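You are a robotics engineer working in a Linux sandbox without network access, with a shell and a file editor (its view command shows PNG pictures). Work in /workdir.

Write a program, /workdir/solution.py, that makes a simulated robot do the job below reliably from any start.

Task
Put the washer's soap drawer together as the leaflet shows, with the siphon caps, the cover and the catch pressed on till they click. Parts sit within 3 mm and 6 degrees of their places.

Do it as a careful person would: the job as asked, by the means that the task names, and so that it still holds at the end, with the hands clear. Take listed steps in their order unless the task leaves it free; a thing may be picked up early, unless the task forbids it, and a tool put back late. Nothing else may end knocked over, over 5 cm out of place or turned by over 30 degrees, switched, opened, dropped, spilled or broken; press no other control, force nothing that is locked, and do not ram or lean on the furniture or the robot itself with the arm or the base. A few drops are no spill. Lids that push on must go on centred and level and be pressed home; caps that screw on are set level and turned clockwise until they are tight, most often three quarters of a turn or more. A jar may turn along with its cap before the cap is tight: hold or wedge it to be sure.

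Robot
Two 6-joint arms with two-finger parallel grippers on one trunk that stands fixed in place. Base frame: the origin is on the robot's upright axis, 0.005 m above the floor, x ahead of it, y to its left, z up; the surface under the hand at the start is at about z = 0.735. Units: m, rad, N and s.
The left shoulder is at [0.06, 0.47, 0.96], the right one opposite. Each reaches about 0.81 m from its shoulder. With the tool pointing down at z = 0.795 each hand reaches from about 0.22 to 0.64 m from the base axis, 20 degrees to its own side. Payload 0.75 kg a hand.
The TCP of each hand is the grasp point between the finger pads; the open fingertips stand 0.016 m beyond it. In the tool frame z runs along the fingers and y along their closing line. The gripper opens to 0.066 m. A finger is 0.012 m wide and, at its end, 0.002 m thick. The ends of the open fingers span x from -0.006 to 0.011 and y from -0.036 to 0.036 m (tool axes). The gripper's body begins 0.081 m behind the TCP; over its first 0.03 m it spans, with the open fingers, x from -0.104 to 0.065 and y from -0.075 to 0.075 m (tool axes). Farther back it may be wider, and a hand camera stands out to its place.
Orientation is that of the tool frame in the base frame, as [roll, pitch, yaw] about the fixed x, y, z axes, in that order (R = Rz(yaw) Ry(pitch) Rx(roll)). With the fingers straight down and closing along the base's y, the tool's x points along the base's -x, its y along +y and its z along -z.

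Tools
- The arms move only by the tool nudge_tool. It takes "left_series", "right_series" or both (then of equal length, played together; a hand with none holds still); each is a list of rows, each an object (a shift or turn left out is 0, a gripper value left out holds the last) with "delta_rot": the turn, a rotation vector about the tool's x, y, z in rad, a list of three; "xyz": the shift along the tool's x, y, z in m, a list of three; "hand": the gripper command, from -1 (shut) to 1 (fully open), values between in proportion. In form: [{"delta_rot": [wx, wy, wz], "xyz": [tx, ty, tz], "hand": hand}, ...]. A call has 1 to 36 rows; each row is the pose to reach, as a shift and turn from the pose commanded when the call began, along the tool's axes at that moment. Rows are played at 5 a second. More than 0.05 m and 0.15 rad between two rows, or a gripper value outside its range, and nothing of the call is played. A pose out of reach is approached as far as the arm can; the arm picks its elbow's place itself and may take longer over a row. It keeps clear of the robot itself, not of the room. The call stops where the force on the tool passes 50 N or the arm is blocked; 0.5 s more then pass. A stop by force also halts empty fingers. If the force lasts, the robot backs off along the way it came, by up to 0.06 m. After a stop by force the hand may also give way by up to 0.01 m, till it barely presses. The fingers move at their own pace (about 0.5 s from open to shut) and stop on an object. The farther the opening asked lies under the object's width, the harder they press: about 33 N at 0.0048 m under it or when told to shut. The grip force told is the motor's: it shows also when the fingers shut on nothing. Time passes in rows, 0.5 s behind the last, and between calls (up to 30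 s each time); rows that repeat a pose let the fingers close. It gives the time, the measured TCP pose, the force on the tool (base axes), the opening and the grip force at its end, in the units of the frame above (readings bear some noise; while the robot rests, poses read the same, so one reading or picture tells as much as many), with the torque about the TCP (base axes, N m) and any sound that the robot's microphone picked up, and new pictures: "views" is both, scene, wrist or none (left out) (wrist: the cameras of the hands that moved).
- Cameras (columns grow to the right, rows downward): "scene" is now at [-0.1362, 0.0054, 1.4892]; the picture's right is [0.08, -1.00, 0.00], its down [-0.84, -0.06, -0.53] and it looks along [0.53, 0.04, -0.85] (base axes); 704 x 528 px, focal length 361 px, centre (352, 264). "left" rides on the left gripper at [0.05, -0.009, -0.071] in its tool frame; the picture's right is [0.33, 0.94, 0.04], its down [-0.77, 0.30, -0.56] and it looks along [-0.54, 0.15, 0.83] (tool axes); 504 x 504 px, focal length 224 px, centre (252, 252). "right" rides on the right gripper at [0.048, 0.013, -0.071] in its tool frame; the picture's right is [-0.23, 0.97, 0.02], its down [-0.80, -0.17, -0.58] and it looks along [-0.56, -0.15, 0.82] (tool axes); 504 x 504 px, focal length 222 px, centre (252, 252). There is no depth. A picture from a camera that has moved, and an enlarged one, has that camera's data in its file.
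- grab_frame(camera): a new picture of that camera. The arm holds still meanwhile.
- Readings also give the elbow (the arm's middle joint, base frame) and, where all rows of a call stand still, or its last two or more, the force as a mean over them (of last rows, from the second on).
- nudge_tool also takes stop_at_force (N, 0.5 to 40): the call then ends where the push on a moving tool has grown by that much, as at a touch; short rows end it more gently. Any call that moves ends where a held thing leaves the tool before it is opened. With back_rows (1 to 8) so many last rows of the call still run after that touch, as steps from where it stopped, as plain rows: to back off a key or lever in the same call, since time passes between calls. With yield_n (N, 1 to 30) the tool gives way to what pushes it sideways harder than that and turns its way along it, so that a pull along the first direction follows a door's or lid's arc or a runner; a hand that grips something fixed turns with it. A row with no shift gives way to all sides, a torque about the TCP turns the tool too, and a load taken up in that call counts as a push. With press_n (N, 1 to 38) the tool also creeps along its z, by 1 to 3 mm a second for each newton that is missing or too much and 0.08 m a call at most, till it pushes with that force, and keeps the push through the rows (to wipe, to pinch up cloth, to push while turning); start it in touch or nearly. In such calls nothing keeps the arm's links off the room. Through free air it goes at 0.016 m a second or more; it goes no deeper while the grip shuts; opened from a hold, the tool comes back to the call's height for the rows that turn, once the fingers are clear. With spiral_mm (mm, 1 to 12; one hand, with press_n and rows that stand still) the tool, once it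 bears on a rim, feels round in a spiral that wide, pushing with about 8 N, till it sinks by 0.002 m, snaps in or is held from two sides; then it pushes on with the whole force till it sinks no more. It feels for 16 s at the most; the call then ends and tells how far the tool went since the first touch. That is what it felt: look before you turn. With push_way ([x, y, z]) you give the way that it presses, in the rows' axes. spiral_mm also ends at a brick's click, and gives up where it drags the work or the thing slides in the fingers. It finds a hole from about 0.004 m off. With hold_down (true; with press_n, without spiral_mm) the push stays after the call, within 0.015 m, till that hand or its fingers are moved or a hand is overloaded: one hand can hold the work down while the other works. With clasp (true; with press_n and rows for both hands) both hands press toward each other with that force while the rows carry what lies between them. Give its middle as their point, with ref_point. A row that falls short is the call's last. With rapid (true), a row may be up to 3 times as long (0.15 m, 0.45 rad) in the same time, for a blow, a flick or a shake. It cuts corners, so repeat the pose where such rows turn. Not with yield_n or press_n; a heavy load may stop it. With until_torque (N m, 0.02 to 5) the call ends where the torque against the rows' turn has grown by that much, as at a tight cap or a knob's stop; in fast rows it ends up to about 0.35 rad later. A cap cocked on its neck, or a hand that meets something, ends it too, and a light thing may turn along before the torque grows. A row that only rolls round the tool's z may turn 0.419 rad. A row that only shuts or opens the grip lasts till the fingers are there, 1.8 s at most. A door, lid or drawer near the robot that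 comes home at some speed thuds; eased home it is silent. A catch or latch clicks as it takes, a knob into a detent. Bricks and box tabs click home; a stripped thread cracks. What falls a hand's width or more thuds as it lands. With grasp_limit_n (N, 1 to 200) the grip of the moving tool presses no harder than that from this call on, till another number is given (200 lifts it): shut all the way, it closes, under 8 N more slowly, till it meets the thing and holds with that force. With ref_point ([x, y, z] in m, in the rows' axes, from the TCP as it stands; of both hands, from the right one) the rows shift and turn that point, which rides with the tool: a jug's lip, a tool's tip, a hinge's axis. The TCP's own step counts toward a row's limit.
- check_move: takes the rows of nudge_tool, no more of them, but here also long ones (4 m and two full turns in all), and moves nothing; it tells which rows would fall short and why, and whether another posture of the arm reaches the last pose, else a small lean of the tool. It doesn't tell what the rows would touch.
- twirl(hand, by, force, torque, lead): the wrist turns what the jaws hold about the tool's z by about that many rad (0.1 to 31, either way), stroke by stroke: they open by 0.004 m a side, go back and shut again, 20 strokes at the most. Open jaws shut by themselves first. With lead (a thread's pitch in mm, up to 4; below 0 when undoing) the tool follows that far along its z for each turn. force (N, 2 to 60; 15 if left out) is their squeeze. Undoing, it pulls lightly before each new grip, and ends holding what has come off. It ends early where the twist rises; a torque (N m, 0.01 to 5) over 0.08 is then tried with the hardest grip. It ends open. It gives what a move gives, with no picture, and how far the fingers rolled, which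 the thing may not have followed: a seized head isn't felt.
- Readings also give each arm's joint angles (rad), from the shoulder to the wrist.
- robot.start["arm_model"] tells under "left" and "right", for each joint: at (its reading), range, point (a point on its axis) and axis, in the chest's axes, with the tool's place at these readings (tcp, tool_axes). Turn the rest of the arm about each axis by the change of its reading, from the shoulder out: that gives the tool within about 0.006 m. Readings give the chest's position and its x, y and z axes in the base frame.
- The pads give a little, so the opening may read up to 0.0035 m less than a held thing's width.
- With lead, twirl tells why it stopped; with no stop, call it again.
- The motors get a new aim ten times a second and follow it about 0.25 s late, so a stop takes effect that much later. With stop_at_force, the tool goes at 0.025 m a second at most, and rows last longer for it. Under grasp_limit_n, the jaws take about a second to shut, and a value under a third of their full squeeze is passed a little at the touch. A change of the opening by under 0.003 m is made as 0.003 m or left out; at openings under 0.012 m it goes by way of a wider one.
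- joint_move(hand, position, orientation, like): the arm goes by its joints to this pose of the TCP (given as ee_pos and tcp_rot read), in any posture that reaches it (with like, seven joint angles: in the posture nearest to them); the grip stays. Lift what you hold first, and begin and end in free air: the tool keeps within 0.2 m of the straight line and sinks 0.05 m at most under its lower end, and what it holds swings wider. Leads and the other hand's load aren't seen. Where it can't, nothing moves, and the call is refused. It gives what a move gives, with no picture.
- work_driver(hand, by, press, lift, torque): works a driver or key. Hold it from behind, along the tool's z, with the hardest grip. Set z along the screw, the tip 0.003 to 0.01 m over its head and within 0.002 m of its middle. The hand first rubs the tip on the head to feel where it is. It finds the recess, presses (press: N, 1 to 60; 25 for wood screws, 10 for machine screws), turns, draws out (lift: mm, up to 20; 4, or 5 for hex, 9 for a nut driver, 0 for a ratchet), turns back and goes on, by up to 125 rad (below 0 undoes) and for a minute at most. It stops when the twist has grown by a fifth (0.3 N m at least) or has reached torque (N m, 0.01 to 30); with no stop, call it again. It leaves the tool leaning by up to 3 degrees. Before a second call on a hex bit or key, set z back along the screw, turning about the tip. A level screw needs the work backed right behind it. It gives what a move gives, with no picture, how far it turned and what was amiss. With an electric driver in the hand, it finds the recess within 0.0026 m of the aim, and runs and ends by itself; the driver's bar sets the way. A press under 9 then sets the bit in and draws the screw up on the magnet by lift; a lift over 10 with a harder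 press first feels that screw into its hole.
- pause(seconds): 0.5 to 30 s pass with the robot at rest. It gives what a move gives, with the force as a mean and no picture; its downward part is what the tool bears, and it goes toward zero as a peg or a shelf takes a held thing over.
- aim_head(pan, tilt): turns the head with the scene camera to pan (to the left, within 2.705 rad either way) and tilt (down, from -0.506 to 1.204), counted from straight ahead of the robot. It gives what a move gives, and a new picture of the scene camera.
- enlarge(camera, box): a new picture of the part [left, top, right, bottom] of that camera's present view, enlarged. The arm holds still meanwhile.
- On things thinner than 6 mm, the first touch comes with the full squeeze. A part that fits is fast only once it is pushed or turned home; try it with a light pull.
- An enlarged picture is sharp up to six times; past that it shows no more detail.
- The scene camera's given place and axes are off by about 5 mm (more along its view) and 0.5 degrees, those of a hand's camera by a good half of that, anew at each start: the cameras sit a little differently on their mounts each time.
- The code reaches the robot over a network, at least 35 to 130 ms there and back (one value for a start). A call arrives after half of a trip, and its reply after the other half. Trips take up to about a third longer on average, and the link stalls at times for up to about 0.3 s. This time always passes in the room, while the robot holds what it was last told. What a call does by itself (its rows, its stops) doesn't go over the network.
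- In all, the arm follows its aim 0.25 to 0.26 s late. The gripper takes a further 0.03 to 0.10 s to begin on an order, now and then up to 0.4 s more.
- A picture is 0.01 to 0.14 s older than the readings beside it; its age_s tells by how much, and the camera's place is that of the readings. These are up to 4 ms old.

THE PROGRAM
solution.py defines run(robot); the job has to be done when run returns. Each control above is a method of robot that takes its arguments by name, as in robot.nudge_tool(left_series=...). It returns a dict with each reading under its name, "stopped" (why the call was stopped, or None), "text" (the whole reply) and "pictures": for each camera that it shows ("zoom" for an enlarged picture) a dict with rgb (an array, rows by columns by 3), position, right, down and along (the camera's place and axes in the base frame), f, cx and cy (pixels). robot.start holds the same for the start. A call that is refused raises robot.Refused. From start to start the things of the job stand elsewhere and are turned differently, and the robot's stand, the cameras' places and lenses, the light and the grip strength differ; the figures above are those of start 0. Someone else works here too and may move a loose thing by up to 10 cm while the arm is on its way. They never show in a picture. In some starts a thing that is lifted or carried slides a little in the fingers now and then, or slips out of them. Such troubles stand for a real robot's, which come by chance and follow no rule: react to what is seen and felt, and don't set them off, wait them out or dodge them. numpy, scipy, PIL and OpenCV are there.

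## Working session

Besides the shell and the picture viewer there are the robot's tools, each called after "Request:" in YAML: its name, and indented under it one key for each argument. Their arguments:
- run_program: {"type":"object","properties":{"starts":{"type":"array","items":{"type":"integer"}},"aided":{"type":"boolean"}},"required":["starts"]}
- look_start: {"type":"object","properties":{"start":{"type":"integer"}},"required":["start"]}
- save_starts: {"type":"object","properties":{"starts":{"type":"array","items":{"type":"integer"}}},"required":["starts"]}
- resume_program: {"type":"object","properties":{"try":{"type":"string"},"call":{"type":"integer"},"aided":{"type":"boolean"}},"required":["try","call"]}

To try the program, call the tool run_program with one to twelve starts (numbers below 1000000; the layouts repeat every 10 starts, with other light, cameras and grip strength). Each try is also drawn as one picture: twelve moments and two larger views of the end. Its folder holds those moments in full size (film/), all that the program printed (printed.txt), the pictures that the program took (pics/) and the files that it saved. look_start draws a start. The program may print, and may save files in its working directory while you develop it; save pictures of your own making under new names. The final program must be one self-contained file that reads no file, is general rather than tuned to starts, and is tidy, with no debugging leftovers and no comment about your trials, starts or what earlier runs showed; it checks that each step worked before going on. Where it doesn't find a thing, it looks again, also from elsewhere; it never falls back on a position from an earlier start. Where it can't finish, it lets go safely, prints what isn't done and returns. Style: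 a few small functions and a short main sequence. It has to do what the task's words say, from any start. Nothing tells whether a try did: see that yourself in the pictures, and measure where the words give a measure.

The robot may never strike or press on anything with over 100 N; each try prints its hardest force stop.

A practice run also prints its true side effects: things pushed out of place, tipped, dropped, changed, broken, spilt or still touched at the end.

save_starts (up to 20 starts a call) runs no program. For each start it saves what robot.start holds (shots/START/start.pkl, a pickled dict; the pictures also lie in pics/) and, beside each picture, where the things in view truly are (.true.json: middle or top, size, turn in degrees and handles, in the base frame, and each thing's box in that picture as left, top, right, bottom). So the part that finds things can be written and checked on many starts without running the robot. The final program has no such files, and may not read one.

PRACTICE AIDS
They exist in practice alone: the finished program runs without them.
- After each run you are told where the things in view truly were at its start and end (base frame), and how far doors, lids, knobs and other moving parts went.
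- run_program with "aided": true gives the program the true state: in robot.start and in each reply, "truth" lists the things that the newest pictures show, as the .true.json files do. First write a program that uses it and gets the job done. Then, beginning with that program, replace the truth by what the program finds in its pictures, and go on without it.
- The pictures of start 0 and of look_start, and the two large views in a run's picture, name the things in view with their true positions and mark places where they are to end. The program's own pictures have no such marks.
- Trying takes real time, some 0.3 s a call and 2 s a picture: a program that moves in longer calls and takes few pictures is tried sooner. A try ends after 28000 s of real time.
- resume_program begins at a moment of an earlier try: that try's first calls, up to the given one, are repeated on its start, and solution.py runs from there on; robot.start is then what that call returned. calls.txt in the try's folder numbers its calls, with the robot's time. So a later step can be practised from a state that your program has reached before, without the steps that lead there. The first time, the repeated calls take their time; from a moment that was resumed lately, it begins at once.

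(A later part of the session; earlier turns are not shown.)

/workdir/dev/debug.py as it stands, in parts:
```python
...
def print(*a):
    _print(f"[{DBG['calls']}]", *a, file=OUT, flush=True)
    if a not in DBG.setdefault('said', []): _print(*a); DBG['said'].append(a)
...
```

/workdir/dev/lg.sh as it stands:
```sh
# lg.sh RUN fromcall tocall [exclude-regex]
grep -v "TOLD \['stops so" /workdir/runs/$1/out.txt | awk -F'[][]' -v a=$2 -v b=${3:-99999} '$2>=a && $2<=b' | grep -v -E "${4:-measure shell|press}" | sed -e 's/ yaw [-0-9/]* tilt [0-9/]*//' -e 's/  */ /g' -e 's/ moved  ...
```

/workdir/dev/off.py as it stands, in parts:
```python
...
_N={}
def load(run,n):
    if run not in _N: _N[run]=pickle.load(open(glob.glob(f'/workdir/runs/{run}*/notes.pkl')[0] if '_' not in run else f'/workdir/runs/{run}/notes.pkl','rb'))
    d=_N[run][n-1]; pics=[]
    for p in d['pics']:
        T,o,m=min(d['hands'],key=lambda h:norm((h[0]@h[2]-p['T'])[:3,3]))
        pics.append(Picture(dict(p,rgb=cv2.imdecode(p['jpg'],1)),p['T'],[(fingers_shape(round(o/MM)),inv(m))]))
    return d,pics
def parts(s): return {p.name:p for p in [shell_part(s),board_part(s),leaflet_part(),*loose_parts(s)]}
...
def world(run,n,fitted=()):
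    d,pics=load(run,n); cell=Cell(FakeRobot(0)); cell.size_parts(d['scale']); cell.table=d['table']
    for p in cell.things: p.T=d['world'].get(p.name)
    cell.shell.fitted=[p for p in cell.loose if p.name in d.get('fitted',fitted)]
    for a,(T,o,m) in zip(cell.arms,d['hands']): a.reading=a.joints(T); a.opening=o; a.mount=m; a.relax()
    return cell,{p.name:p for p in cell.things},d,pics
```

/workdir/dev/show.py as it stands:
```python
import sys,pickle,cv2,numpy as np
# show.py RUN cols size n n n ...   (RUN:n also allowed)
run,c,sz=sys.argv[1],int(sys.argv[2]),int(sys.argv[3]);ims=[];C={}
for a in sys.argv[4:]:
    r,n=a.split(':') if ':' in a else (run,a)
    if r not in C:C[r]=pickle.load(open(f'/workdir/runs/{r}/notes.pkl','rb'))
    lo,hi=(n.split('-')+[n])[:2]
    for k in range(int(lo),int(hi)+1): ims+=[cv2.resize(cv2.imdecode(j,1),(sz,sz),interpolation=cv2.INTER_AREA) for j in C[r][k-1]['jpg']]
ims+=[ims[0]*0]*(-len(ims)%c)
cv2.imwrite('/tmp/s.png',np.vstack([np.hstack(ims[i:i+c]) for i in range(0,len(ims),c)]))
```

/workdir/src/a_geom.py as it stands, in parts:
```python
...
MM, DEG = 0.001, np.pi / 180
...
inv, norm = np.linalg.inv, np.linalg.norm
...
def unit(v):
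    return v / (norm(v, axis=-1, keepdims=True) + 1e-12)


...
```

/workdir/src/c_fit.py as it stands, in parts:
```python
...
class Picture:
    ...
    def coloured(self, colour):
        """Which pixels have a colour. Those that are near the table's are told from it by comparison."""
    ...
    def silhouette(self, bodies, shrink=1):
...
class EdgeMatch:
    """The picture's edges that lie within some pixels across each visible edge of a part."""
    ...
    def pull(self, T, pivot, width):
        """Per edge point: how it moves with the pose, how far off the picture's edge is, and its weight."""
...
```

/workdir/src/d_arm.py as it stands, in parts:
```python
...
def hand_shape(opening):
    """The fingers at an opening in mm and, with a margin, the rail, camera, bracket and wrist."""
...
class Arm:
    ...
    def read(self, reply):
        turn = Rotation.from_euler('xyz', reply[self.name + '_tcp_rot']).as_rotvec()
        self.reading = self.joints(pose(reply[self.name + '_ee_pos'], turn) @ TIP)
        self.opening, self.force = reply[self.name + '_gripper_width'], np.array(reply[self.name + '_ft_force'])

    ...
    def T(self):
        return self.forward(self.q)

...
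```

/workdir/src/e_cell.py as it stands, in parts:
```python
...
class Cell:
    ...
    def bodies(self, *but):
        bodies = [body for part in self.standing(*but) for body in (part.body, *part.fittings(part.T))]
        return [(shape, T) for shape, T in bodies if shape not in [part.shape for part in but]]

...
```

```bash
cd /workdir && python3 dev/show.py 031_start43 4 300 34 36 38 39 && cat > /tmp/t.py <<'E'
exec(open('dev/off.py').read())
for run in sorted(glob.glob('runs/03[01]_*')+glob.glob('runs/029_*')+glob.glob('runs/028_*')):
    run=run[5:]
    N=pickle.load(open(f'runs/{run}/notes.pkl','rb'))
    ns=[i+1 for i,d in enumerate(N) if d['part']=='catch' and d['what']=='identify' and d['score']>0.65][:1]
    for n in ns:
        d,pics=load(run,n); P=parts(d['scale'])['catch']; pic=pics[0]
        m=cv2.erode(pic.silhouette([(P.shape,d['T'])]),np.ones((7,7)))>0
        hsv=cv2.cvtColor(pic.smooth/256,cv2.COLOR_RGB2HSV)
        out=cv2.dilate(pic.silhouette([(P.shape,d['T'])]),np.ones((15,15)))==0
        print(run,n,np.percentile(hsv[m],[15,50,85],axis=0).T.round(2).tolist(),'table',np.percentile(hsv[out],[50,95],axis=0).T.round(2).tolist())
    _N.clear()
E
python3 /tmp/t.py
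```

```text
028_start20 27 [[12.74, 17.3, 18.64], [0.76, 0.8, 0.86], [0.46, 0.79, 0.81]] table [[16.48, 79.24], [0.56, 0.62], [0.38, 0.55]]
028_start21 24 [[10.23, 21.16, 23.09], [0.83, 0.84, 0.92], [0.43, 0.99, 0.99]] table [[13.12, 24.27], [0.49, 0.65], [0.44, 0.65]]
028_start22 24 [[18.12, 32.02, 33.66], [0.81, 0.82, 0.94], [0.91, 0.99, 0.99]] table [[23.15, 31.09], [0.55, 0.58], [0.61, 0.95]]
028_start23 25 [[11.52, 23.21, 25.57], [0.78, 0.8, 0.9], [0.44, 0.99, 0.99]] table [[22.82, 24.53], [0.45, 0.5], [0.36, 0.45]]
028_start24 30 [[19.01, 23.6, 24.26], [0.88, 0.9, 0.94], [0.72, 0.9, 0.92]] table [[36.19, 40.6], [0.56, 0.65], [0.42, 0.74]]
028_start27 27 [[10.84, 18.53, 19.3], [0.82, 0.84, 0.9], [0.34, 0.77, 0.79]] table [[6.77, 37.78], [0.47, 0.5], [0.35, 0.68]]
029_start21 25 [[10.27, 21.17, 23.01], [0.83, 0.84, 0.92], [0.43, 0.99, 0.99]] table [[13.13, 24.3], [0.49, 0.65], [0.44, 0.65]]
029_start26 29 [[24.5, 32.38, 33.19], [0.89, 0.9, 0.92], [0.97, 0.99, 1.0]] table [[19.29, 34.96], [0.49, 0.53], [0.45, 0.89]]
029_start27 33 [[10.89, 18.61, 19.31], [0.83, 0.84, 0.9], [0.33, 0.75, 0.77]] table [[6.45, 37.86], [0.47, 0.51], [0.34, 0.65]]
029_start28 31 [[23.68, 32.14, 32.8], [0.99, 1.0, 1.0], [0.63, 0.79, 0.8]] table [[34.19, 36.15], [0.76, 0.93], [0.31, 0.38]]
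029_start29 25 [[28.46, 34.47, 66.1], [0.13, 0.8, 0.84], [0.65, 0.76, 0.79]] table [[26.35, 67.39], [0.44, 0.53], [0.49, 0.78]]
029_start30 26 [[17.51, 25.65, 26.33], [0.97, 0.98, 0.99], [0.77, 0.94, 0.95]] table [[28.15, 41.76], [0.7, 0.74], [0.42, 0.59]]
029_start35 24 [[19.26, 30.07, 30.94], [0.96, 0.97, 0.99], [0.58, 0.99, 1.0]] table [[32.83, 37.09], [0.71, 0.77], [0.47, 0.88]]
029_start36 30 [[27.85, 29.18, 29.67], [0.86, 0.86, 0.87], [0.81, 0.83, 0.84]] table [[20.98, 44.19], [0.52, 0.57], [0.46, 0.83]]
031_start40 31 [[27.08, 34.54, 35.77], [0.88, 0.9, 0.98], [0.67, 0.81, 0.83]] table [[14.1, 176.62], [0.37, 0.45], [0.32, 0.48]]
031_start41 24 [[17.99, 23.58, 24.08], [0.76, 0.77, 0.83], [0.57, 0.77, 0.78]] table [[29.13, 30.83], [0.56, 0.71], [0.34, 0.38]]
031_start42 26 [[21.27, 31.78, 33.11], [0.93, 0.95, 0.99], [0.75, 0.99, 0.99]] table [[39.97, 52.44], [0.74, 0.79], [0.4, 0.79]]
031_start43 34 [[13.78, 22.47, 23.35], [0.72, 0.73, 0.82], [0.56, 0.77, 0.78]] table [[33.95, 36.17], [0.52, 0.58], [0.33, 0.39]]
031_start44 28 [[15.78, 20.97, 22.11], [0.85, 0.86, 0.91], [0.83, 0.94, 0.95]] table [[28.77, 30.0], [0.73, 0.79], [0.41, 0.48]]
031_start45 27 [[21.18, 29.83, 30.68], [0.87, 0.88, 0.99], [0.47, 0.77, 0.77]] table [[26.09, 69.6], [0.55, 0.59], [0.45, 0.69]]
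031_start46 30 [[33.26, 33.87, 34.56], [0.8, 0.81, 0.81], [0.89, 0.89, 0.9]] table [[26.01, 41.28], [0.54, 0.59], [0.55, 1.0]]
031_start47 29 [[14.77, 24.77, 25.41], [0.73, 0.74, 0.83], [0.46, 0.89, 0.91]] table [[32.16, 60.0], [0.53, 0.57], [0.37, 0.78]]
031_start48 26 [[24.05, 29.91, 30.53], [0.82, 0.84, 0.9], [0.69, 0.86, 0.87]] table [[25.25, 208.43], [0.55, 0.66], [0.46, 0.51]]
031_start49 136 [[14.86, 16.79, 17.88], [0.85, 0.86, 0.87], [0.86, 0.91, 0.92]] table [[13.32, 14.79], [0.61, 0.64], [0.46, 0.54]]
```

View /tmp/s.png

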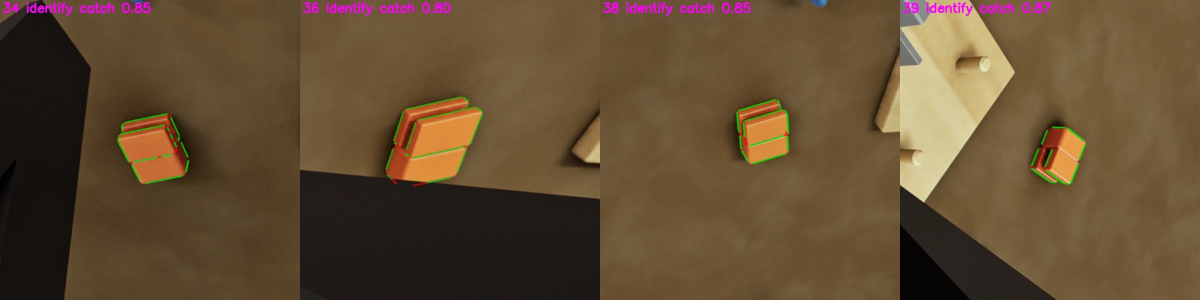

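```bash
cd /workdir && cat > /tmp/t.py <<'E'
exec(open('dev/off.py').read())
R=collections.defaultdict(list)
for run in sorted(glob.glob('runs/03[01]_*')+glob.glob('runs/029_*')+glob.glob('runs/028_*')):
    run=run[5:]
    N=pickle.load(open(f'runs/{run}/notes.pkl','rb')); _N[run]=N; PP=parts(N[-1]['scale'])
    for name in PP:
      for n in [i+1 for i,d in enumerate(N) if d['part']==name and d['what']=='identify' and d['score']>0.62][:1]:
        d,pics=load(run,n); P=PP[name]; pic=pics[0]
        m=cv2.erode(pic.silhouette([(P.shape,d['T'])]),np.ones((5,5)))>0
        m&=pic.silhouette(pic.fingers)==0
        if m.sum()<20: continue
        hsv=cv2.cvtColor(pic.smooth/256,cv2.COLOR_RGB2HSV)
        R[name].append([*np.median(hsv[m],axis=0),pic.coloured(P.colour)[m].mean()])
    _N.clear()
for k,v in R.items(): print(k,len(v),np.percentile(v,[0,10,90,100],axis=0).T.round(2).tolist())
E
python3 /tmp/t.py; W=170 sh dev/lg.sh 031_start48 150 232 "measure|steer"
```

```text
shell 24 [[11.37, 23.71, 50.84, 63.47], [0.06, 0.12, 0.24, 0.27], [0.38, 0.5, 0.74, 0.81], [0.6, 0.66, 0.89, 0.94]]
board 23 [[28.33, 31.2, 41.34, 43.15], [0.25, 0.37, 0.54, 0.59], [0.58, 0.63, 0.87, 0.96], [0.52, 0.59, 0.73, 0.8]]
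rear cap 24 [[206.17, 209.45, 218.75, 219.62], [0.54, 0.61, 0.74, 0.78], [0.32, 0.46, 0.83, 0.94], [0.85, 0.85, 1.0, 1.0]]
front cap 24 [[204.94, 206.94, 218.04, 219.24], [0.56, 0.6, 0.75, 0.76], [0.44, 0.51, 0.89, 0.99], [0.75, 0.91, 1.0, 1.0]]
cover 23 [[204.69, 207.84, 217.61, 220.38], [0.6, 0.65, 0.75, 0.83], [0.39, 0.52, 0.79, 0.89], [0.6, 0.87, 0.94, 0.95]]
comb 22 [[15.61, 19.57, 159.39, 343.19], [0.04, 0.06, 0.28, 0.31], [0.16, 0.26, 0.49, 0.51], [0.58, 0.72, 0.97, 1.0]]
gate 23 [[146.55, 151.65, 175.26, 180.7], [0.37, 0.41, 0.75, 0.77], [0.32, 0.44, 0.63, 0.75], [0.54, 0.76, 0.99, 1.0]]
catch 24 [[16.74, 18.52, 33.41, 34.53], [0.73, 0.78, 0.96, 1.0], [0.75, 0.77, 0.99, 0.99], [0.22, 0.66, 0.98, 1.0]]
front 24 [[17.92, 24.61, 68.78, 349.57], [0.03, 0.06, 0.19, 0.22], [0.52, 0.7, 0.97, 0.99], [0.63, 0.87, 0.99, 1.0]]
[150] press 6 [0.66 -0.59 0.29] [-3.2 4.8 11.5]
[151] press 10 [0.74 -0.92 0.29] [1.9 -3.7 16.7]
[152] press 14 [0.86 -0.8 0.29] [-0.7 2.9 19.1]
[153] press 18 [1. -1.01 0.3] [-0.4 1.3 24.5]
[154] press 22 [1.11 -0.95 0.31] [-1.9 4.4 26.6]
[155] press 26 [1.09 -0.97 0.3] [-0.1 -0.3 30.2]
[156] press 30 [1.41 -0.89 0.31] [-0.4 1.1 34.9]
[157] press 34 [1.5 -0.97 0.31] [0.1 -2.6 43.]
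[162] sight rear cap left [0.1 -1.6 -2.1 -0.5 -1.5 0.] [-1.2 1.3 1.2] TRUE [-1.6 -85.6 -2.9]
[162] Setback: the rear cap has not clicked.
[163] STEP rear cap
[167] sight rear cap left [0.9 -1.8 -2.2 -0.7 -2.9 0.] [1.4 -1.3 2.6] TRUE [-1.6 -85.6 -2.9]
[172] press 6 [0.94 -0.68 1.87] [-1.9 2.2 12.2]
[173] press 10 [0.94 -0.65 1.87] [0. -2.5 15.2]
[174] press 14 [1.07 -0.67 1.88] [0.3 -0.7 21.4]
[175] press 18 [1.07 -0.67 1.88] [-0.6 -0.3 25.9]
[176] press 22 [1.19 -0.72 1.79] [-1.1 2.7 32.3]
[177] press 26 [1.5 -0.82 1.59] [1.9 -3.7 37.2]
[178] press 30 [1.6 -0.82 1.59] [1.2 -4.1 43.]
[183] sight rear cap left [-1.1 -0.8 -1.1 1.1 0.2 -0.] [-0.7 0.9 -0.2] TRUE [-1.6 -85.6 -2.9]
[183] Setback: the rear cap has not clicked.
[184] STEP rear cap
[188] sight rear cap left [0.7 -1.4 -2.1 -0.3 -2.9 0.] [0.8 -1. 2.6] TRUE [-1.6 -85.6 -2.9]
[193] press 6 [-0.18 -0.28 1.58] [-2.6 3.9 11.8]
[194] press 10 [-0.04 -0.28 1.59] [-0.9 2.9 18.5]
[195] press 14 [-0.04 -0.28 1.59] [1.7 -2.3 23.4]
[196] press 18 [0.06 -0.28 1.59] [0.5 -0.2 25.8]
[197] press 22 [0.06 -0.28 1.59] [0.9 -1.8 27.5]
[198] press 26 [0.26 -0.38 1.49] [1.3 -3.3 38.9]
[203] sight rear cap left [-1.2 1.2 -0.9 -0.8 0.3 0.] [0.1 0.6 0.5] TRUE [-1.6 -85.6 -2.9]
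[203] STEP front cap
[203] station 3.92 3.92
[203] plan front cap right 11.6 54 [(25, 0, 4.0, 15, [0.57, -0.08]), (25, 0, 0.9, 5, [0.6, -0.38]), (3, 0, 1.2, 39, [0.6, -0.38]), (3, 0, 1.5, 44, [0.44, 0.04])]
[214] at grasp front cap [1.57 -0.74 0.3]
[215] closed front cap 17.3 28.1
[222] down [0.6 -1.35 0.76]
[225] STEP front cap
[225] station 3.92 3.92
[225] plan front cap right 2.67 6 [(3, 0, 1.2, 39, [0.6, -0.38]), (3, 0, 1.5, 44, [0.44, 0.04])]
```

```bash
cd /workdir && W=170 sh dev/lg.sh 031_start48 108 150 "measure rear" | tail -32; echo ....; W=190 sh dev/lg.sh 031_start48 226 330 "nothing" | head -60
```

```text
[114] at grasp rear cap [0.39 0.47 -0.58]
[115] closed rear cap 25.8 36.6
[122] #43 measure shell 0.47/405 err[82 6 0]
[122] sight rear cap right [-3. 0.4 60.7 -1. 0.2 0.] [0.7 1. 3.] TRUE [-4.1 -80.3 60.1]
[125] #45 measure shell 0.45/395 err[83 6 -1]
[125] sight rear cap right [-2.8 1.2 54.1 -0.3 0.4 0.] [-4.9 -5.9 2.] TRUE [-4.2 -81.3 53.1]
[128] #47 measure shell 0.46/386 err[86 6 -1]
[128] sight rear cap right [-0.6 2.5 46.3 0.2 0.1 -0.] [-4.7 -4.8 2.] TRUE [-2.3 -82.5 45.1]
[129] steer [0. 0. 40.16] [0.4 0.1 39.4 0.3 0.1 -0.] [-4.8 -5.4 0.9]
[130] steer [0. 0. 34.4] [1.8 -1.3 37.1 0. -0.2 0.] [0.1 1.6 2.9]
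[131] steer [0. 0. 32.06] [1.9 -1.1 33.9 0.1 -0.4 0.] [0.6 1.4 1.6]
[132] steer [0. 0. 28.85] [1.6 -1. 30.6 0. -0.2 0.] [0.6 0.7 2.1]
[133] steer [0. 0. 25.56] [1.6 -0.9 27.3 0. -0.2 0.] [1. 1. 2.6]
[134] steer [0. 0. 17.26] [2. -0.8 19.5 0.1 -0.4 0.] [0.9 1.1 1.7]
[135] steer [0. 0. 9.47] [1.7 -0.9 11.2 0.1 -0.3 0.] [0.9 0.2 2.3]
[137] #49 measure shell 0.55/357 err[90 7 -1]
[137] sight rear cap right [2.2 3.1 11.2 0.2 -0.5 0.] [0.9 0.2 2.3] TRUE [0.4 -85.8 10.1]
[140] STEP rear cap
[145] #51 measure shell 0.48/595 err[88 6 -1]
[145] sight rear cap left [-0.4 1.2 -0.7 -0.6 0.8 0.] [-3.9 6.8 1.6] TRUE [-0.5 -84.7 -2.9]
[150] press 6 [0.66 -0.59 0.29] [-3.2 4.8 11.5]
....
[229] #67 measure front cap 0.87/114 err[4 -1 0]
[231] #68 measure front cap 0.81/114 err[4 -1 0]
[236] at grasp front cap [0.03 0.74 -0.22]
[237] closed front cap 25.9 36.6
[239] #69 measure front cap 0.76/117 err[3 -2 -1]
[242] #70 measure front cap 0.64/117 err[3 -1 0]
[244] #71 measure shell 0.23/401 err[87 8 0]
[244] Setback: the shell is not where it was.
[247] #72 measure front cap 0.46/115 err[3 0 -2]
[250] down [5.3 13.21 24.36]
[253] STEP front cap
[258] #73 identify shell 0.80/880 err[3 -3 -2] 0.68 
[258] plan front cap left 1.84 102 [(0, 1, 1.5, 5, [0.31, 0.07]), (0, 1, 0.3, 0, [0.35, 0.05])]
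[262] #74 measure front cap 0.03/49 err[-7 5 19]
[262] Setback: the front cap is not where it was.
[262] STEP front cap
[266] #75 identify front cap 0.58/62 err[3 -1 -1] 0.572 
[267] #76 identify front cap 0.54/84 err[8 -6 -7] 0.503 
[268] #77 identify front cap 0.54/83 err[8 -6 -7] 0.491 
[270] #78 measure shell 0.84/887 err[3 -3 -1]
[272] #79 identify front cap 0.49/77 err[1 -1 -1] 0.487 
[272] #80 identify front cap 0.54/73 err[14 -12 3] 0.488 anyhow
[272] fetch front cap right 12.4 6274 -0 -0 [0.85 0. -3.16] [1.58 -0.42 48.05] 27.3
[277] #81 measure front cap 0.11/112 err[15 -15 2]
[277] Setback: the front cap is not where it was.
[278] STEP front cap
[282] #82 identify front cap 0.48/82 err[5 0 0] 0.476 
[283] #83 identify front cap 0.58/107 err[3 -4 -3] 0.582 
[284] #84 identify front cap 0.62/108 err[3 -4 -3] 0.622 
[284] Setback: no hand gets at the front cap.
[284] STEP front cap
[287] #85 identify front cap 0.50/63 err[5 -2 -2] 0.504 
[288] #86 identify front cap 0.59/100 err[4 -3 -3] 0.586 
[289] #87 identify front cap 0.60/101 err[5 -3 -3] 0.598 
[292] #88 measure shell 0.70/502 err[3 -1 -2]
[294] #89 identify front cap 0.65/83 err[3 -2 -3] 0.645 
[294] Setback: no hand gets at the front cap.
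[294] STEP front cap
[297] #90 identify front cap 0.46/68 err[3 -1 -3] 0.464 
[298] #91 identify front cap 0.53/103 err[3 -1 -5] 0.527 
[299] #92 identify front cap 0.50/68 err[5 -1 -2] 0.497 
[301] #93 measure shell 0.85/453 err[3 -1 -1]
[303] #94 identify front cap 0.56/109 err[3 -1 -5] 0.562 
[303] #95 identify front cap 0.66/111 err[3 -1 -4] 0.612 anyhow
[303] fetch front cap left 10.7 18 -15.9 -0 [-0.53 0. -3.14] [-0.5 1.88 48.49] 27.6
[306] #96 measure front cap 0.47/111 err[5 -1 -4]
[308] #97 measure front cap 0.45/111 err[5 -1 -3]
[313] at grasp front cap [-1.08 -0.46 -1.14]
[314] closed front cap 27.7 41.6
[316] #98 measure front cap 0.49/99 err[4 0 -2]
[319] #99 measure front cap 0.02/105 err[5 3 -2]
[322] TOLD [] stopped in row 3 (left hand): the force on the tool passed its limit at 64 N (the readings are from after the stop); the commanded pose is now the measured one
[322] Setback: the left arm stopped: stopped in row 3 (left hand): the force on the tool passed its limit at 64 N (the readings are from after the stop); the commanded pose is now the measur
[325] #100 measure front cap 0.00/94 err[14 24 -7]
[328] TOLD [] stopped in row 2 (left hand): the force on the tool passed its limit at 58 N (the readings are from after the stop); the commanded pose is now the measured one
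[328] Setback: the left arm stopped: stopped in row 2 (left hand): the force on the tool passed its limit at 58 N (the readings are from after the stop); the commanded pose is now the measur
```

```bash
cd /workdir && W=170 sh dev/lg.sh 031_start48 60 108 "nothing" | grep -E "shell|STEP|station|slid"; python3 dev/show.py 031_start48 4 330 43 51 && cat > /tmp/t.py <<'E'
import re,glob,numpy as np
S=[]
for f in sorted(glob.glob('/workdir/runs/0[23]*/out.txt')):
    if f<'/workdir/runs/028': continue
    for l in open(f):
        m=re.match(r'\[(\d+)\] #(\d+) measure shell ([-\d.]+)/(\d+) err\[([^]]*)\]',l)
        if m:
            e=np.array(m[5].split(),float); S.append((float(m[3]),np.linalg.norm(e[:2]),f[14:-8],int(m[2])))
ok=np.array([s[0] for s in S if s[1]<25]); print(len(ok),np.percentile(ok,[0,.5,1,2,5,10,25,50,90]))
print([s for s in S if s[1]>=25][:40])
print(sorted([ (s[0],round(s[1]),s[2][1:3]+s[2][-3:],s[3]) for s in S if s[1]<25])[:40])
E
python3 /tmp/t.py
```

```text
[62] #27 measure shell 0.86/846 err[4 -2 -2]
[85] STEP rear cap
[85] station inf 12.4 [0.33 -0.03] 95.1 left 7
[88] #36 measure shell 0.81/411 err[3 -3 -1]
[90] #37 measure shell 0.53/345 err[77 4 -1]
[95] at grasp shell [-0.38 -0.04 0.53]
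[96] closed shell 2.9 12
[98] slid [49.89 17.32 6.9] [12.9 -2.2 2.6]
[102] #38 measure shell 0.55/378 err[81 5 -1]
[102] STEP rear cap
[102] station 4.1 5.6
1391 [0.5   0.629 0.659 0.68  0.71  0.74  0.79  0.83  0.87 ]
[(0.48, np.float64(88.36288813749809), '031_start42', 30), (0.46, np.float64(87.36704184073076), '031_start42', 31), (0.46, np.float64(89.0), '031_start42', 32), (0.51, np.float64(88.0), '031_start42', 33), (0.54, np.float64(88.0), '031_start42', 34), (0.53, np.float64(88.0056816347672), '031_start42', 35), (0.55, np.float64(91.02197536858887), '031_start42', 36), (0.58, np.float64(90.0222194794152), '031_start42', 37), (0.72, np.float64(91.00549433962765), '031_start42', 38), (0.59, np.float64(91.0), '031_start42', 39), (0.63, np.float64(91.0), '031_start42', 40), (0.71, np.float64(91.0), '031_start42', 41), (0.49, np.float64(91.0), '031_start42', 42), (0.48, np.float64(90.0), '031_start42', 43), (0.52, np.float64(89.00561780022652), '031_start42', 44), (0.54, np.float64(90.0222194794152), '031_start42', 45), (0.6, np.float64(90.0222194794152), '031_start42', 46), (0.68, np.float64(90.0499861188218), '031_start42', 47), (0.63, np.float64(89.02246907382428), '031_start42', 48), (0.74, np.float64(89.00561780022652), '031_start42', 49), (0.39, np.float64(91.02197536858887), '031_start42', 50), (0.53, np.float64(77.10382610480494), '031_start48', 37), (0.55, np.float64(81.15417426109393), '031_start48', 38), (0.47, np.float64(82.21921916437786), '031_start48', 43), (0.45, np.float64(83.21658488546619), '031_start48', 45), (0.46, np.float64(86.20904824900923), '031_start48', 47), (0.55, np.float64(90.27181176868004), '031_start48', 49), (0.48, np.float64(88.20430828479978), '031_start48', 51), (0.51, np.float64(84.2140130857092), '031_start48', 53), (0.47, np.float64(85.21150157109074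), '031_start48', 55), (0.5, np.float64(85.21150157109074), '031_start48', 57), (0.46, np.float64(85.21150157109074), '031_start48', 59), (0.49, np.float64(88.20430828479978), '031_start48', 61), (0.23, np.float64(87.36704184073076), '031_start48', 71)]
[(0.5, 6, '31t43', 106), (0.59, 5, '31t49', 177), (0.6, 1, '28t21', 132), (0.6, 3, '31t49', 191), (0.6, 5, '31t49', 185), (0.61, 4, '31t49', 189), (0.61, 5, '31t49', 183), (0.63, 3, '31t45', 390), (0.64, 4, '29t28', 79), (0.64, 4, '31t43', 72), (0.64, 9, '31t43', 82), (0.65, 1, '28t21', 128), (0.65, 2, '28t20', 63), (0.65, 5, '31t43', 52), (0.66, 1, '28t21', 110), (0.66, 4, '29t27', 198), (0.66, 4, '31t49', 175), (0.66, 6, '31t49', 179), (0.67, 1, '28t21', 106), (0.67, 1, '28t21', 130), (0.67, 4, '29t27', 202), (0.67, 4, '31t49', 187), (0.68, 1, '28t21', 122), (0.68, 1, '29t21', 61), (0.68, 1, '31t41', 151), (0.68, 3, '29t27', 210), (0.68, 3, '29t27', 212), (0.68, 4, '29t27', 192), (0.68, 4, '29t27', 206), (0.68, 4, '29t27', 208), (0.68, 4, '31t49', 169), (0.68, 6, '29t35', 144), (0.68, 6, '31t43', 104), (0.68, 9, '31t43', 86), (0.69, 1, '28t22', 65), (0.69, 1, '31t45', 157), (0.69, 1, '31t45', 163), (0.69, 1, '31t45', 167), (0.69, 2, '31t46', 61), (0.69, 3, '29t27', 214)]
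```

View /tmp/s.png

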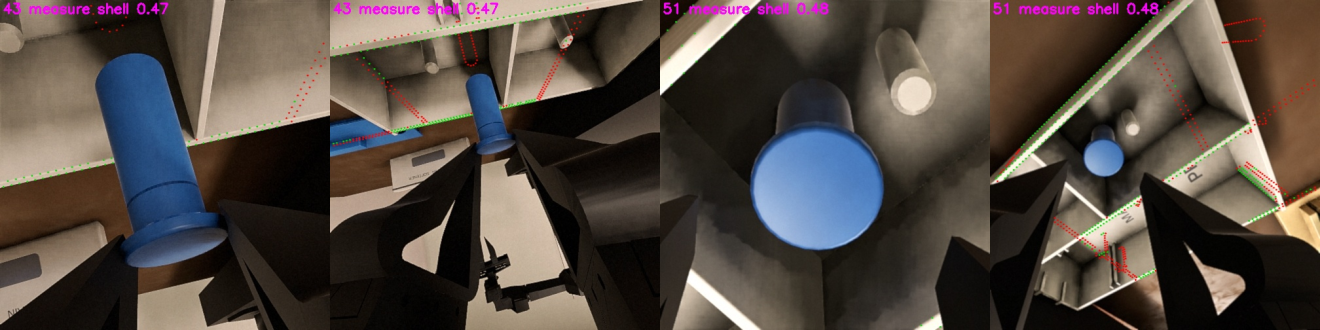

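```bash
cd /workdir && W=130 sh dev/lg.sh 031_start42 60 175 "measure (rear|front) |press|steer" | head -50; python3 dev/show.py 031_start42 4 330 30 38 41 49; cat dev/refit.py
```

```text
[61] #27 measure shell 0.86/879 err[0 5 -3]
[67] #28 identify board 0.89/415 err[5 2 -6] 0.895 
[68] #29 identify front cap 0.90/114 err[9 4 -8] 0.899 
[68] STEP rear cap
[68] station inf 6.93 [0.35 -0.05] 94.6 right 1
[72] #30 measure shell 0.48/626 err[88 8 -3]
[74] #31 measure shell 0.46/535 err[87 8 -3]
[79] at grasp shell [1.31 -1.65 0.21]
[80] closed shell 3 12
[81] slid [36.56 -12.85 8.7] [16.7 7.4 3.1]
[85] #32 measure shell 0.46/504 err[89 0 -2]
[85] STEP rear cap
[85] station 5.52 6.78 [0.35 -0.05] 88.8 right 3
[88] #33 measure shell 0.51/585 err[88 0 -3]
[90] #34 measure shell 0.54/502 err[88 0 -3]
[95] at grasp shell [-0.11 -0.15 1.38]
[96] closed shell 3 12
[97] slid [35.05 -15.94 3.25] [11.7 -0.9 3.9]
[101] #35 measure shell 0.53/438 err[88 -1 -3]
[101] STEP rear cap
[101] station 5.49 6.72 [0.35 -0.05] 89.1 right 2
[105] #36 measure shell 0.55/567 err[91 -2 -3]
[107] #37 measure shell 0.58/399 err[90 -2 -3]
[112] at grasp shell [-0.56 0.65 -1.38]
[113] closed shell 3 12
[114] slid [38.08 -16.49 3.35] [13.8 1.3 3.7]
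[118] #38 measure shell 0.72/339 err[91 -1 -2]
[118] STEP rear cap
[118] station 5.55 6.66 [0.35 -0.05] 89.4 right 0
[121] #39 measure shell 0.59/570 err[91 0 -2]
[123] #40 measure shell 0.63/415 err[91 0 -2]
[128] at grasp shell [0.31 -0.31 0.23]
[129] closed shell 3 12
[130] slid [37.04 -15.84 4.11] [11.4 -3.3 2.9]
[134] #41 measure shell 0.71/362 err[91 0 -2]
[134] STEP rear cap
[134] station 5.57 6.92 [0.35 -0.05] 89.6 right 5
[138] #42 measure shell 0.49/595 err[91 0 -3]
[140] #43 measure shell 0.48/471 err[90 0 -3]
[145] at grasp shell [-0.63 -0.44 0.64]
[146] closed shell 3 12
[147] slid [37.62 -18.45 2.94] [17. 3.4 3.1]
[151] #44 measure shell 0.52/392 err[89 -1 -3]
[151] STEP rear cap
[151] station 5.49 7.07 [0.35 -0.05] 88.8 right 4
[155] #45 measure shell 0.54/611 err[90 -2 -3]
[157] #46 measure shell 0.60/464 err[90 -2 -3]
[162] at grasp shell [0.48 0.38 -1.41]
[163] closed shell 3 12
[164] slid [38.29 -20.39 2.24] [13.2 0.4 1.5]
# refit.py every RUN... : re-measures logged pictures from the logged pose; shows score shifts and jumps
exec(open('/workdir/dev/off.py').read())
import time
R=collections.defaultdict(list)
for run in sys.argv[2:]:
    load(run,1)
    for n,d in enumerate(_N[run],1):
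        if d['what']!='measure' or n%int(sys.argv[1]): continue
        cell,P,d,pics=world(run,n); p=P[d['part']]
        for pic in pics:
            o=max(cell.arms,key=lambda a:norm((a.T@a.mount-pic.T)[:3,3])); pic.riders.append((hand_shape(round(o.opening/MM)),inv(pic.T)@o.T))
        t=time.time(); f=measure(cell,p,[d['T']],pics,(5,4,1.5,3) if p is cell.shell else (2,2,3,3)); j=norm(apply(f.T,p.shape.middle)-apply(d['T'],p.shape.middle))/MM
        R[p.name[-5:]].append((d['score'],f.score,j,time.time()-t))
        if j>3: print(run,n,p.name,f"{d['score']:.2f} {f.score:.2f} jump {j:.0f}")
for k,v in R.items(): v=np.array(v); print(k,len(v),'old',np.percentile(v[:,0],[0,10,50]),'new',np.percentile(v[:,1],[0,10,50]),'time',v[:,3].mean().round(2))
```

View /tmp/s.png

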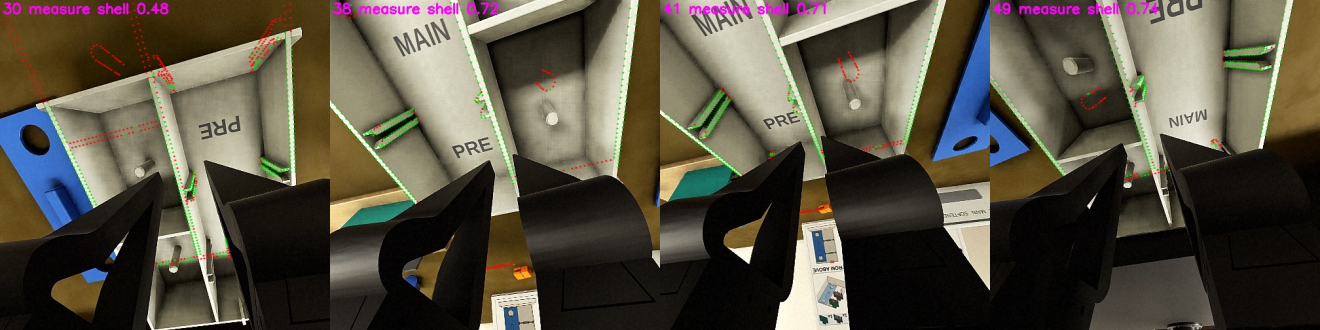

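```bash
cd /workdir && cat > /tmp/t.py <<'E'
exec(open('/workdir/dev/off.py').read())
G=collections.defaultdict(list)
for run in ['031_start42','031_start48','031_start43','031_start49','028_start21','029_start27','031_start45']:
    load(run,1); errs={int(m[1]):norm(np.array(m[2].split(),float)[:2]) for m in re.finditer(r'#(\d+) measure shell \S+ err\[([^]]*)\]',open(f'runs/{run}/out.txt').read())}
    for n,e in errs.items():
        if e<25 and _N[run][n-1]['score']>0.76: continue
        cell,P,d,pics=world(run,n); p=cell.shell
        for pic in pics:
            o=max(cell.arms,key=lambda a:norm((a.T@a.mount-pic.T)[:3,3])); pic.riders.append((hand_shape(round(o.opening/MM)),inv(pic.T)@o.T))
        T=d['T']; ms=[EdgeMatch(pic,p,T,3,cell.bodies(p)) for pic in pics]
        J,off,w=map(np.concatenate,zip(*[m.pull(T,T[:3,3],1) for m in ms])); matched=(w>.25)*np.exp(-.5*off**2)
        A=(unit(J[:,:3])@T[:3,:3])**2
        G[e>=25].append([d['score'],*(matched@A/(A.sum(0)+.5)),A[:,1].sum()])
    _N.clear()
print(np.array(G[True]).round(2)[:, [0,2,4]].T)
g=np.array(G[False]); print(len(g)); print(g[g[:,2].argsort()][:20][:, [0,2,4]].T.round(2))
E
time python3 /tmp/t.py
```

```text
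[[  0.48   0.46   0.46   0.51   0.54   0.53   0.55   0.58   0.72   0.59   0.63   0.71   0.49   0.48   0.52   0.54   0.6    0.68   0.63   0.74   0.39   0.53   0.55   0.47   0.45   0.46   0.55   0.48
    0.51   0.47   0.5    0.46   0.49   0.23]
 [  0.31   0.26   0.33   0.3    0.33   0.32   0.47   0.63   0.62   0.49   0.73   0.71   0.23   0.2    0.16   0.42   0.64   0.59   0.43   0.67   0.17   0.18   0.23   0.07   0.06   0.13   0.76   0.18
    0.21   0.2    0.21   0.2    0.19   0.03]
 [194.31 167.86 156.58 202.43 177.92 153.45 182.49 128.45 118.24 146.51  96.94  96.74 162.18 120.62 113.06 196.38 138.11 140.41 170.3  126.94 282.53 127.37 149.69 107.42 110.68 110.2  111.43 188.05
  181.36 219.23 211.85 224.68 184.34 118.36]]
118
[[  0.5    0.71   0.67   0.63   0.66   0.75   0.68   0.68   0.73   0.66   0.7    0.71   0.59   0.6    0.68   0.61   0.68   0.6    0.68   0.68]
 [  0.22   0.23   0.27   0.31   0.32   0.37   0.39   0.39   0.41   0.46   0.48   0.48   0.49   0.49   0.49   0.49   0.49   0.5    0.51   0.51]
 [ 61.85  61.74 262.62 302.69 244.11  64.9  347.72  61.37  58.04 376.54 345.77  72.41 318.02 307.13 264.7  254.83 261.73 252.9  256.08 263.06]]
real	0m40.114s
user	0m39.967s
sys	0m0.264s
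```

```bash
cd /workdir && python3 dev/show.py 031_start48 5 280 95 97 98 99 100
```

```text
(no output)
```

View /tmp/s.png

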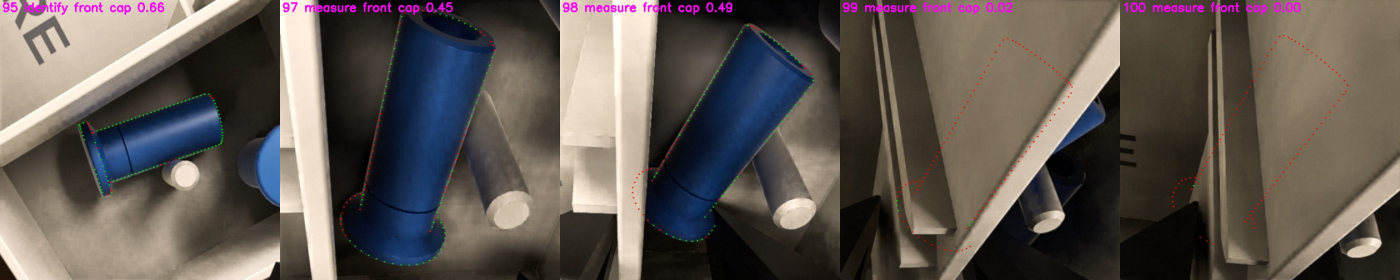

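```bash
cd /workdir && grep -h "slid " runs/02[89]*/out.txt runs/03*/out.txt | sed -e 's/  */ /g' | awk '{print}' | cut -d'[' -f3 | tr '\n' ' '; echo; for s in 45 49 40 46; do grep -h Setback runs/031_start$s/out.txt | tr '\n' ' '; echo; done; grep -B3 "front does not lie" runs/031_start4[06]/out.txt | cut -c18-190
```

```text
 0.51 2.55 -0.3 ]   0.27 -0.64 0.19]  2.85 0.05 1.31]  -1.64 0.11 1.47]  0.31 1.73 0.43]  2.89 0.27 0.89]   1.37 -0.57 -0.65]  0.82 2.67 0.81]  -0.38 0.51 0.95]   8.04 -4.92 3.9 ]  0.16 0.11 1.37]  -0.08 4.25 -0.09]   0.77 -1.79 0.16]  2.46 0.61 1.26]   0.84 -0.87 1.38]  -0.57 -0.16 1.4 ]  -0.06 2.64 -0.26]   1.35 0.79 -0.83]   36.56 -12.85 8.7 ]   35.05 -15.94 3.25]   38.08 -16.49 3.35]   37.04 -15.84 4.11]   37.62 -18.45 2.94]   38.29 -20.39 2.24]  -2.31 -2.33 1.49]   1.27 -1.23 0.74]  -0.76 -2.71 -0.12]  -0.73 -3.59 1.25]   0.29 -1.32 5.35]  49.89 17.32 6.9 ]  0.72 0.42 0.1 ]  
[410] Setback: the catch is not where it was. [770] Setback: the front does not go in. 
[182] Setback: the front cap is not where it was. [431] Setback: the catch is not where it was. [568] Setback: the catch has not gone home. [589] Setback: the catch has not gone home. 
[483] Setback: the front does not lie as planned. [487] Setback: the front is not where it was. 
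[481] Setback: the front does not lie as planned. 
out.txt-[479] fetch front right 31.6 3363 37.9 20.3 [ 3.77 -0.    0.38] [10.94 -8.63 21.77] 17.3
out.txt-[483] #164 measure front 0.60/109 err[ 249 -938   51] yaw -155/-178 tilt 85/0 moved [-2.54 16.11 -2.57] [-12.07  -9.71  -5.98]
out.txt-[483] #165 measure front 0.51/230 err[ 244 -938   57] yaw 22/-178 tilt 85/0 moved [-0.74 17.89  0.38] [-12.58  -6.94  -5.97]
out.txt:[483] Setback: the front does not lie as planned.

out.txt-[477] fetch front left 6.03 7 16.1 -0 [ 0.11  0.   -0.23] [ 0.09 -8.7  67.92] 17.4
out.txt-[481] #165 measure front 0.63/184 err[ 9 -3  2] yaw -103/77 tilt 1/0 moved [ 3.29 -0.01 -0.53] [-0.66  1.51 -0.98]
out.txt-[481] #166 measure front 0.74/202 err[2 1 0] yaw 77/77 tilt 1/0 moved [ 4.29  2.59 -1.94] [-1.33  1.76 -1.19]
out.txt:[481] Setback: the front does not lie as planned.
```

```bash
cd /workdir && grep -h "identify front [0-9]" runs/031_start4[06]/out.txt | cut -c1-110; W=110 sh dev/lg.sh 031_start45 560 775 "measure|steer" | awk 'NR<14 || NR%4==0' | head -40
```

```text
[48] #20 identify front 0.35/179 err[ 440 -889   -3] yaw -177/-178 tilt 3/0 0.348 
[67] #32 identify front 0.35/197 err[ 201 -919   -1] yaw -171/-178 tilt 5/0 0.35 
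[68] #33 identify front 0.32/198 err[ 208 -919   -3] yaw -171/-178 tilt 5/0 0.322 
[80] #35 identify front 0.45/105 err[ 316 -991   -3] yaw -112/-178 tilt 7/0 0.371 
[80] #36 identify front 0.72/118 err[ 252 -954   46] yaw 169/-178 tilt 98/0 0.59 anyhow
[492] #168 identify front 0.34/267 err[   71 -1104    -3] yaw 7/-178 tilt 11/0 0.341 
[497] #169 identify front 0.28/260 err[   88 -1109    -6] yaw 7/-178 tilt 6/0 0.276 
[497] #170 identify front 0.41/90 err[   48 -1130    62] yaw 163/-178 tilt 77/0 0.338 anyhow
[505] #171 identify front 0.56/70 err[  122 -1105    -3] yaw -172/-178 tilt 1/0 0.33 
[506] #172 identify front 0.48/63 err[  131 -1107    -2] yaw -173/-178 tilt 0/0 0.286 
[511] #173 identify front 0.23/194 err[  276 -1028    -1] yaw 63/-178 tilt 2/0 0.19 
[511] #174 identify front 0.20/48 err[  214 -1054    62] yaw 5/-178 tilt 110/0 0.104 anyhow
[521] #175 identify front 0.84/247 err[ 0  4 -1] yaw -178/-178 tilt 0/0 0.843 
[49] #20 identify front 0.85/147 err[ 5 -3  2] yaw -102/77 tilt 2/0 0.842 
[565] sight front right [2.1 -2.5 84.4 0.8 0.8 -0.5] [5.4 -7.1 -1.5] TRUE [1.1 -3.9 81.7]
[568] sight front right [0.4 1.1 76.6 0.7 -0.1 0.1] [-5. 5.4 -0.8] TRUE [-1.5 -0.7 73.7]
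[571] sight front right [-0.7 -0.3 66.7 -0.1 -0.1 0.2] [0.9 0. 1.7] TRUE [-2. -2.1 62.7]
[575] sight front right [-0.1 -0.3 59.5 0. -0.2 0.2] [0.9 -0.6 12.7] TRUE [-0.1 -2.1 55.7]
[578] sight front right [-0.2 0. 59.7 0.1 -0.3 0.3] [-5.9 5.3 4.6] TRUE [-1.4 -1.7 55.7]
[581] sight front right [-0.6 0.4 59.8 0.2 -0.3 0.5] [-4.9 6.3 7.4] TRUE [-1.4 -1.7 55.7]
[584] sight front right [-0.7 0.4 59.6 0.3 -0.2 0.5] [-6. 5.7 7.] TRUE [-0.4 -2.1 55.7]
[587] sight front right [-0.6 0.5 59.8 0.3 -0.2 0.5] [-5.6 6.8 5.7] TRUE [-0.8 -1.3 55.7]
[590] sight front right [-0.6 0.6 59.8 0.3 -0.3 0.5] [-6.1 5.5 5.9] TRUE [-0.8 -1.3 55.7]
[593] sight front right [-0.6 0.6 59.8 0.2 -0.2 0.5] [-5.2 6.7 6.6] TRUE [0. -0.8 55.7]
[596] sight front right [-0.6 0.6 59.7 0.3 -0.2 0.5] [-5.9 6.1 6.7] TRUE [-0.8 -1.3 55.7]
[599] sight front right [-0.6 0.6 59.7 0.3 -0.3 0.5] [-6.1 5.1 6.4] TRUE [-0.8 -1.3 55.7]
[602] sight front right [-0.5 0.6 59.7 0.8 -0.3 0.5] [4.7 -5.5 2.5] TRUE [-0.8 -1.3 55.7]
[611] sight front right [0.6 1. 59.7 0.7 -0.3 1.2] [0.7 -0.3 -0.1] TRUE [0.5 -1.7 55.7]
[623] sight front right [-0.3 0.2 67.4 0.1 0.1 -0.] [0.5 -0.7 1.1] TRUE [-0.4 -2.1 62.7]
[636] sight front right [-0.2 0.3 59.9 0.3 -0.4 0.2] [-5.8 4.5 4.] TRUE [-1.3 -2.6 55.7]
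[648] sight front right [-0.1 0.1 59.8 0.6 -0.4 0.2] [5. -7.9 3.2] TRUE [-0.4 -2.1 55.7]
[660] sight front right [-0.2 -0.3 59.8 0.6 -0.4 -0.1] [4.5 -5. 7.2] TRUE [-1.3 -2.6 55.7]
[672] sight front right [0.9 0.6 75.3 0.4 -0.3 0.] [6.9 -6.9 -0.8] TRUE [0. -0.8 71.7]
[685] sight front right [-0.1 0. 59.9 -0.8 -0.3 0.4] [-4.8 7.5 5.2] TRUE [-0.8 -1.3 55.7]
[697] sight front right [-0.1 1.4 59.8 -0.5 -0.3 0.4] [-2.1 1.7 3.9] TRUE [-1.3 -0.4 55.7]
[709] sight front right [-0. 0.4 59.9 -0.5 -0.3 0.1] [5.5 -6.9 1.3] TRUE [-0.8 -1.3 55.7]
[721] sight front right [1.9 1. 83.3 -0.7 -0.9 0.4] [1.8 -0.9 -4.5] TRUE [0.5 0.6 79.7]
[734] sight front right [-1.6 0.8 59.8 0. -0.4 0.2] [-3.4 4.8 6.5] TRUE [-2.2 -0.8 55.7]
[746] sight front right [-1.2 0.7 59.8 0.5 -0.4 0.] [6. -7.1 4.] TRUE [-1.7 -1.7 55.7]
[758] sight front right [0.3 -0.3 59.6 0.6 -0.4 -0.7] [6.5 -5.9 1.7] TRUE [-0.1 -2.1 55.7]
[769] sight front right [0.3 -0.2 59.7 0.3 -0.4 -0.7] [-4.6 5.2 4.6] TRUE [-0.1 -2.1 55.7]
```

```bash
cd /workdir && W=120 sh dev/lg.sh 031_start45 775 2000 "measure" | tail -22; grep -n "measure front [0-9]" runs/031_start45/out.txt | sed -n '8p;12p;90p' | cut -c1-60; grep calibrated runs/031_start45/out.txt | cut -c1-200
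```

```text
[933] sight front right [-1.3 0. 55.9 0.4 0.3 0.] [4.2 -9. 2.4] TRUE [-1.5 -1.5 55.7]
[934] steer [2.9 -3.87 50.92] [-1.3 -0.1 55.9 0.4 0.3 0.4] [4.7 -5.1 2.3]
[936] sight front right [-1.4 -0.1 55.9 0.4 0.3 0.3] [4.7 -5.1 2.3] TRUE [-1.5 -1.5 55.7]
[937] steer [4.21 -1.37 50.86] [-1.1 -0.4 55.8 0.4 0.3 0.6] [4.3 -4.1 0.4]
[939] sight front right [-1.4 -0.1 55.9 0.4 0.3 0.5] [4.3 -4.1 0.4] TRUE [-2. -0.6 55.7]
[940] steer [5.52 1.13 50.89] [-1.4 -0.1 55.9 0.4 0.3 0.4] [5.2 -5.6 0.8]
[942] sight front right [-1.4 -0.1 55.9 0.4 0.3 0.4] [5.2 -5.6 0.8] TRUE [-2. -0.6 55.7]
[943] steer [5.91 -0.47 50.91] [0.1 -0.5 55.8 0.2 0.2 0.4] [5.9 -6.2 0.6]
[945] sight front right [-0.4 -0.3 55.7 0.3 0.2 0.2] [5.9 -6.2 0.6] TRUE [-0.6 -1. 55.7]
[946] steer [7.22 2.03 50.74] [3.6 0.1 52.6 0.3 -0.3 0.1] [6.4 -6.8 -0.4]
[947] steer [5.05 1.42 47.62] [2.9 0.4 47.7 0.3 -0.3 0.1] [-4. 5.1 -0.1]
[948] steer [3.54 1. 37.72] [1.3 0.5 39.4 0.4 -0.2 0.1] [0.5 -0.9 2.7]
[949] steer [2.48 0.7 29.44] [1. 1. 30.7 0.4 -0.3 -0.1] [0.4 -0.5 0.9]
[950] steer [1.73 0.49 20.75] [0.4 1. 20.7 0.3 -0.4 -0.1] [-1.9 2.1 1.3]
[951] steer [1.21 0.34 10.73] [-1.3 0.9 11.9 0.4 -0.3 -0.2] [-0.1 0.2 1.1]
[952] steer [0.85 0.24 1.95] [-0.7 0.8 4.5 0.4 -0.2 -0.2] [0.6 -0.7 0.7]
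[953] steer [0.59 0.17 -4.] [-1.8 1.1 -0.1 0.2 0.1 -0.2] [-3.4 3.6 6.]
[955] sight front right [-0.7 -0.3 0.7 -0.6 0.4 0.5] [-3.4 3.6 6.] TRUE [-1.5 -1.5 -0.3]
[958] STEP front
[964] sight front left [-0.3 -0.4 0.5 -0. 0.1 0.4] [4. -7.6 0.8] TRUE [-1.5 -1.5 -0.3]
[965] The soap drawer is assembled.
[965] end real 1164 cpu 107 clock 1191.0
382:[568] #190 measure front 0.77/271 err[-2 -1  2] yaw 153/
398:[581] #198 measure front 0.73/303 err[-1 -2  3] yaw 153/
690:[829] #347 measure front 0.92/300 err[-1 -2  1] yaw 153/
[35] calibrated  [-0.7  -0.26  0.09  1.68  1.13  1.01 -0.28 -0.09  0.06  0.33 -0.01 -1.57] [ 0.93  0.5  -0.07  0.74  1.17] [0.19 0.67 0.54 0.82 0.34 0.6  0.61 0.56 0.67 1.41 0.67 0.46 0.69 0.23]
```

```bash
cd /workdir && cat > dev/rubs.py <<'E'
import re,glob,sys,collections
R=collections.defaultdict(list)
for pat in sys.argv[1:]:
  for f in sorted(glob.glob(f'/workdir/runs/{pat}*/out.txt')):
    c=collections.Counter(m[1] for m in re.finditer(r'\] sight (.*?) (left|right)',open(f).read()))
    for k,v in c.items(): R[k].append(v)
for k,v in R.items(): print(k,sorted(v))
E
python3 dev/rubs.py 028 029 031; python3 dev/show.py 031_start45 3 400 198 347 031_start40:36; grep STEP runs/031_start45/out.txt | tail -5
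```

```text
rear cap [6, 6, 6, 6, 6, 6, 6, 6, 6, 6, 6, 6, 6, 6, 6, 6, 6, 6, 6, 6, 6, 6, 10, 12]
front cap [6, 6, 6, 6, 6, 6, 6, 6, 6, 6, 6, 6, 6, 6, 6, 6, 6, 6, 6, 6, 6, 6, 8]
cover [6, 6, 6, 6, 6, 6, 6, 7, 7, 8, 8, 9, 11, 11, 11, 11, 11, 12, 12, 13, 16, 17, 58]
comb [5, 5, 5, 5, 5, 5, 5, 5, 5, 5, 5, 5, 5, 5, 5, 5, 5, 7, 8, 10, 13]
gate [5, 5, 5, 5, 5, 5, 5, 5, 5, 5, 5, 5, 5, 5, 5, 5, 5, 5, 5, 5]
catch [6, 6, 6, 6, 6, 6, 6, 6, 6, 7, 8, 9, 10, 12, 12, 13, 19, 25, 45]
front [5, 5, 5, 5, 5, 5, 5, 5, 5, 7, 8, 8, 9, 14, 14, 19, 20, 37, 114]
[458] STEP catch
[529] STEP catch
[543] STEP front
[779] STEP front
[958] STEP front
```

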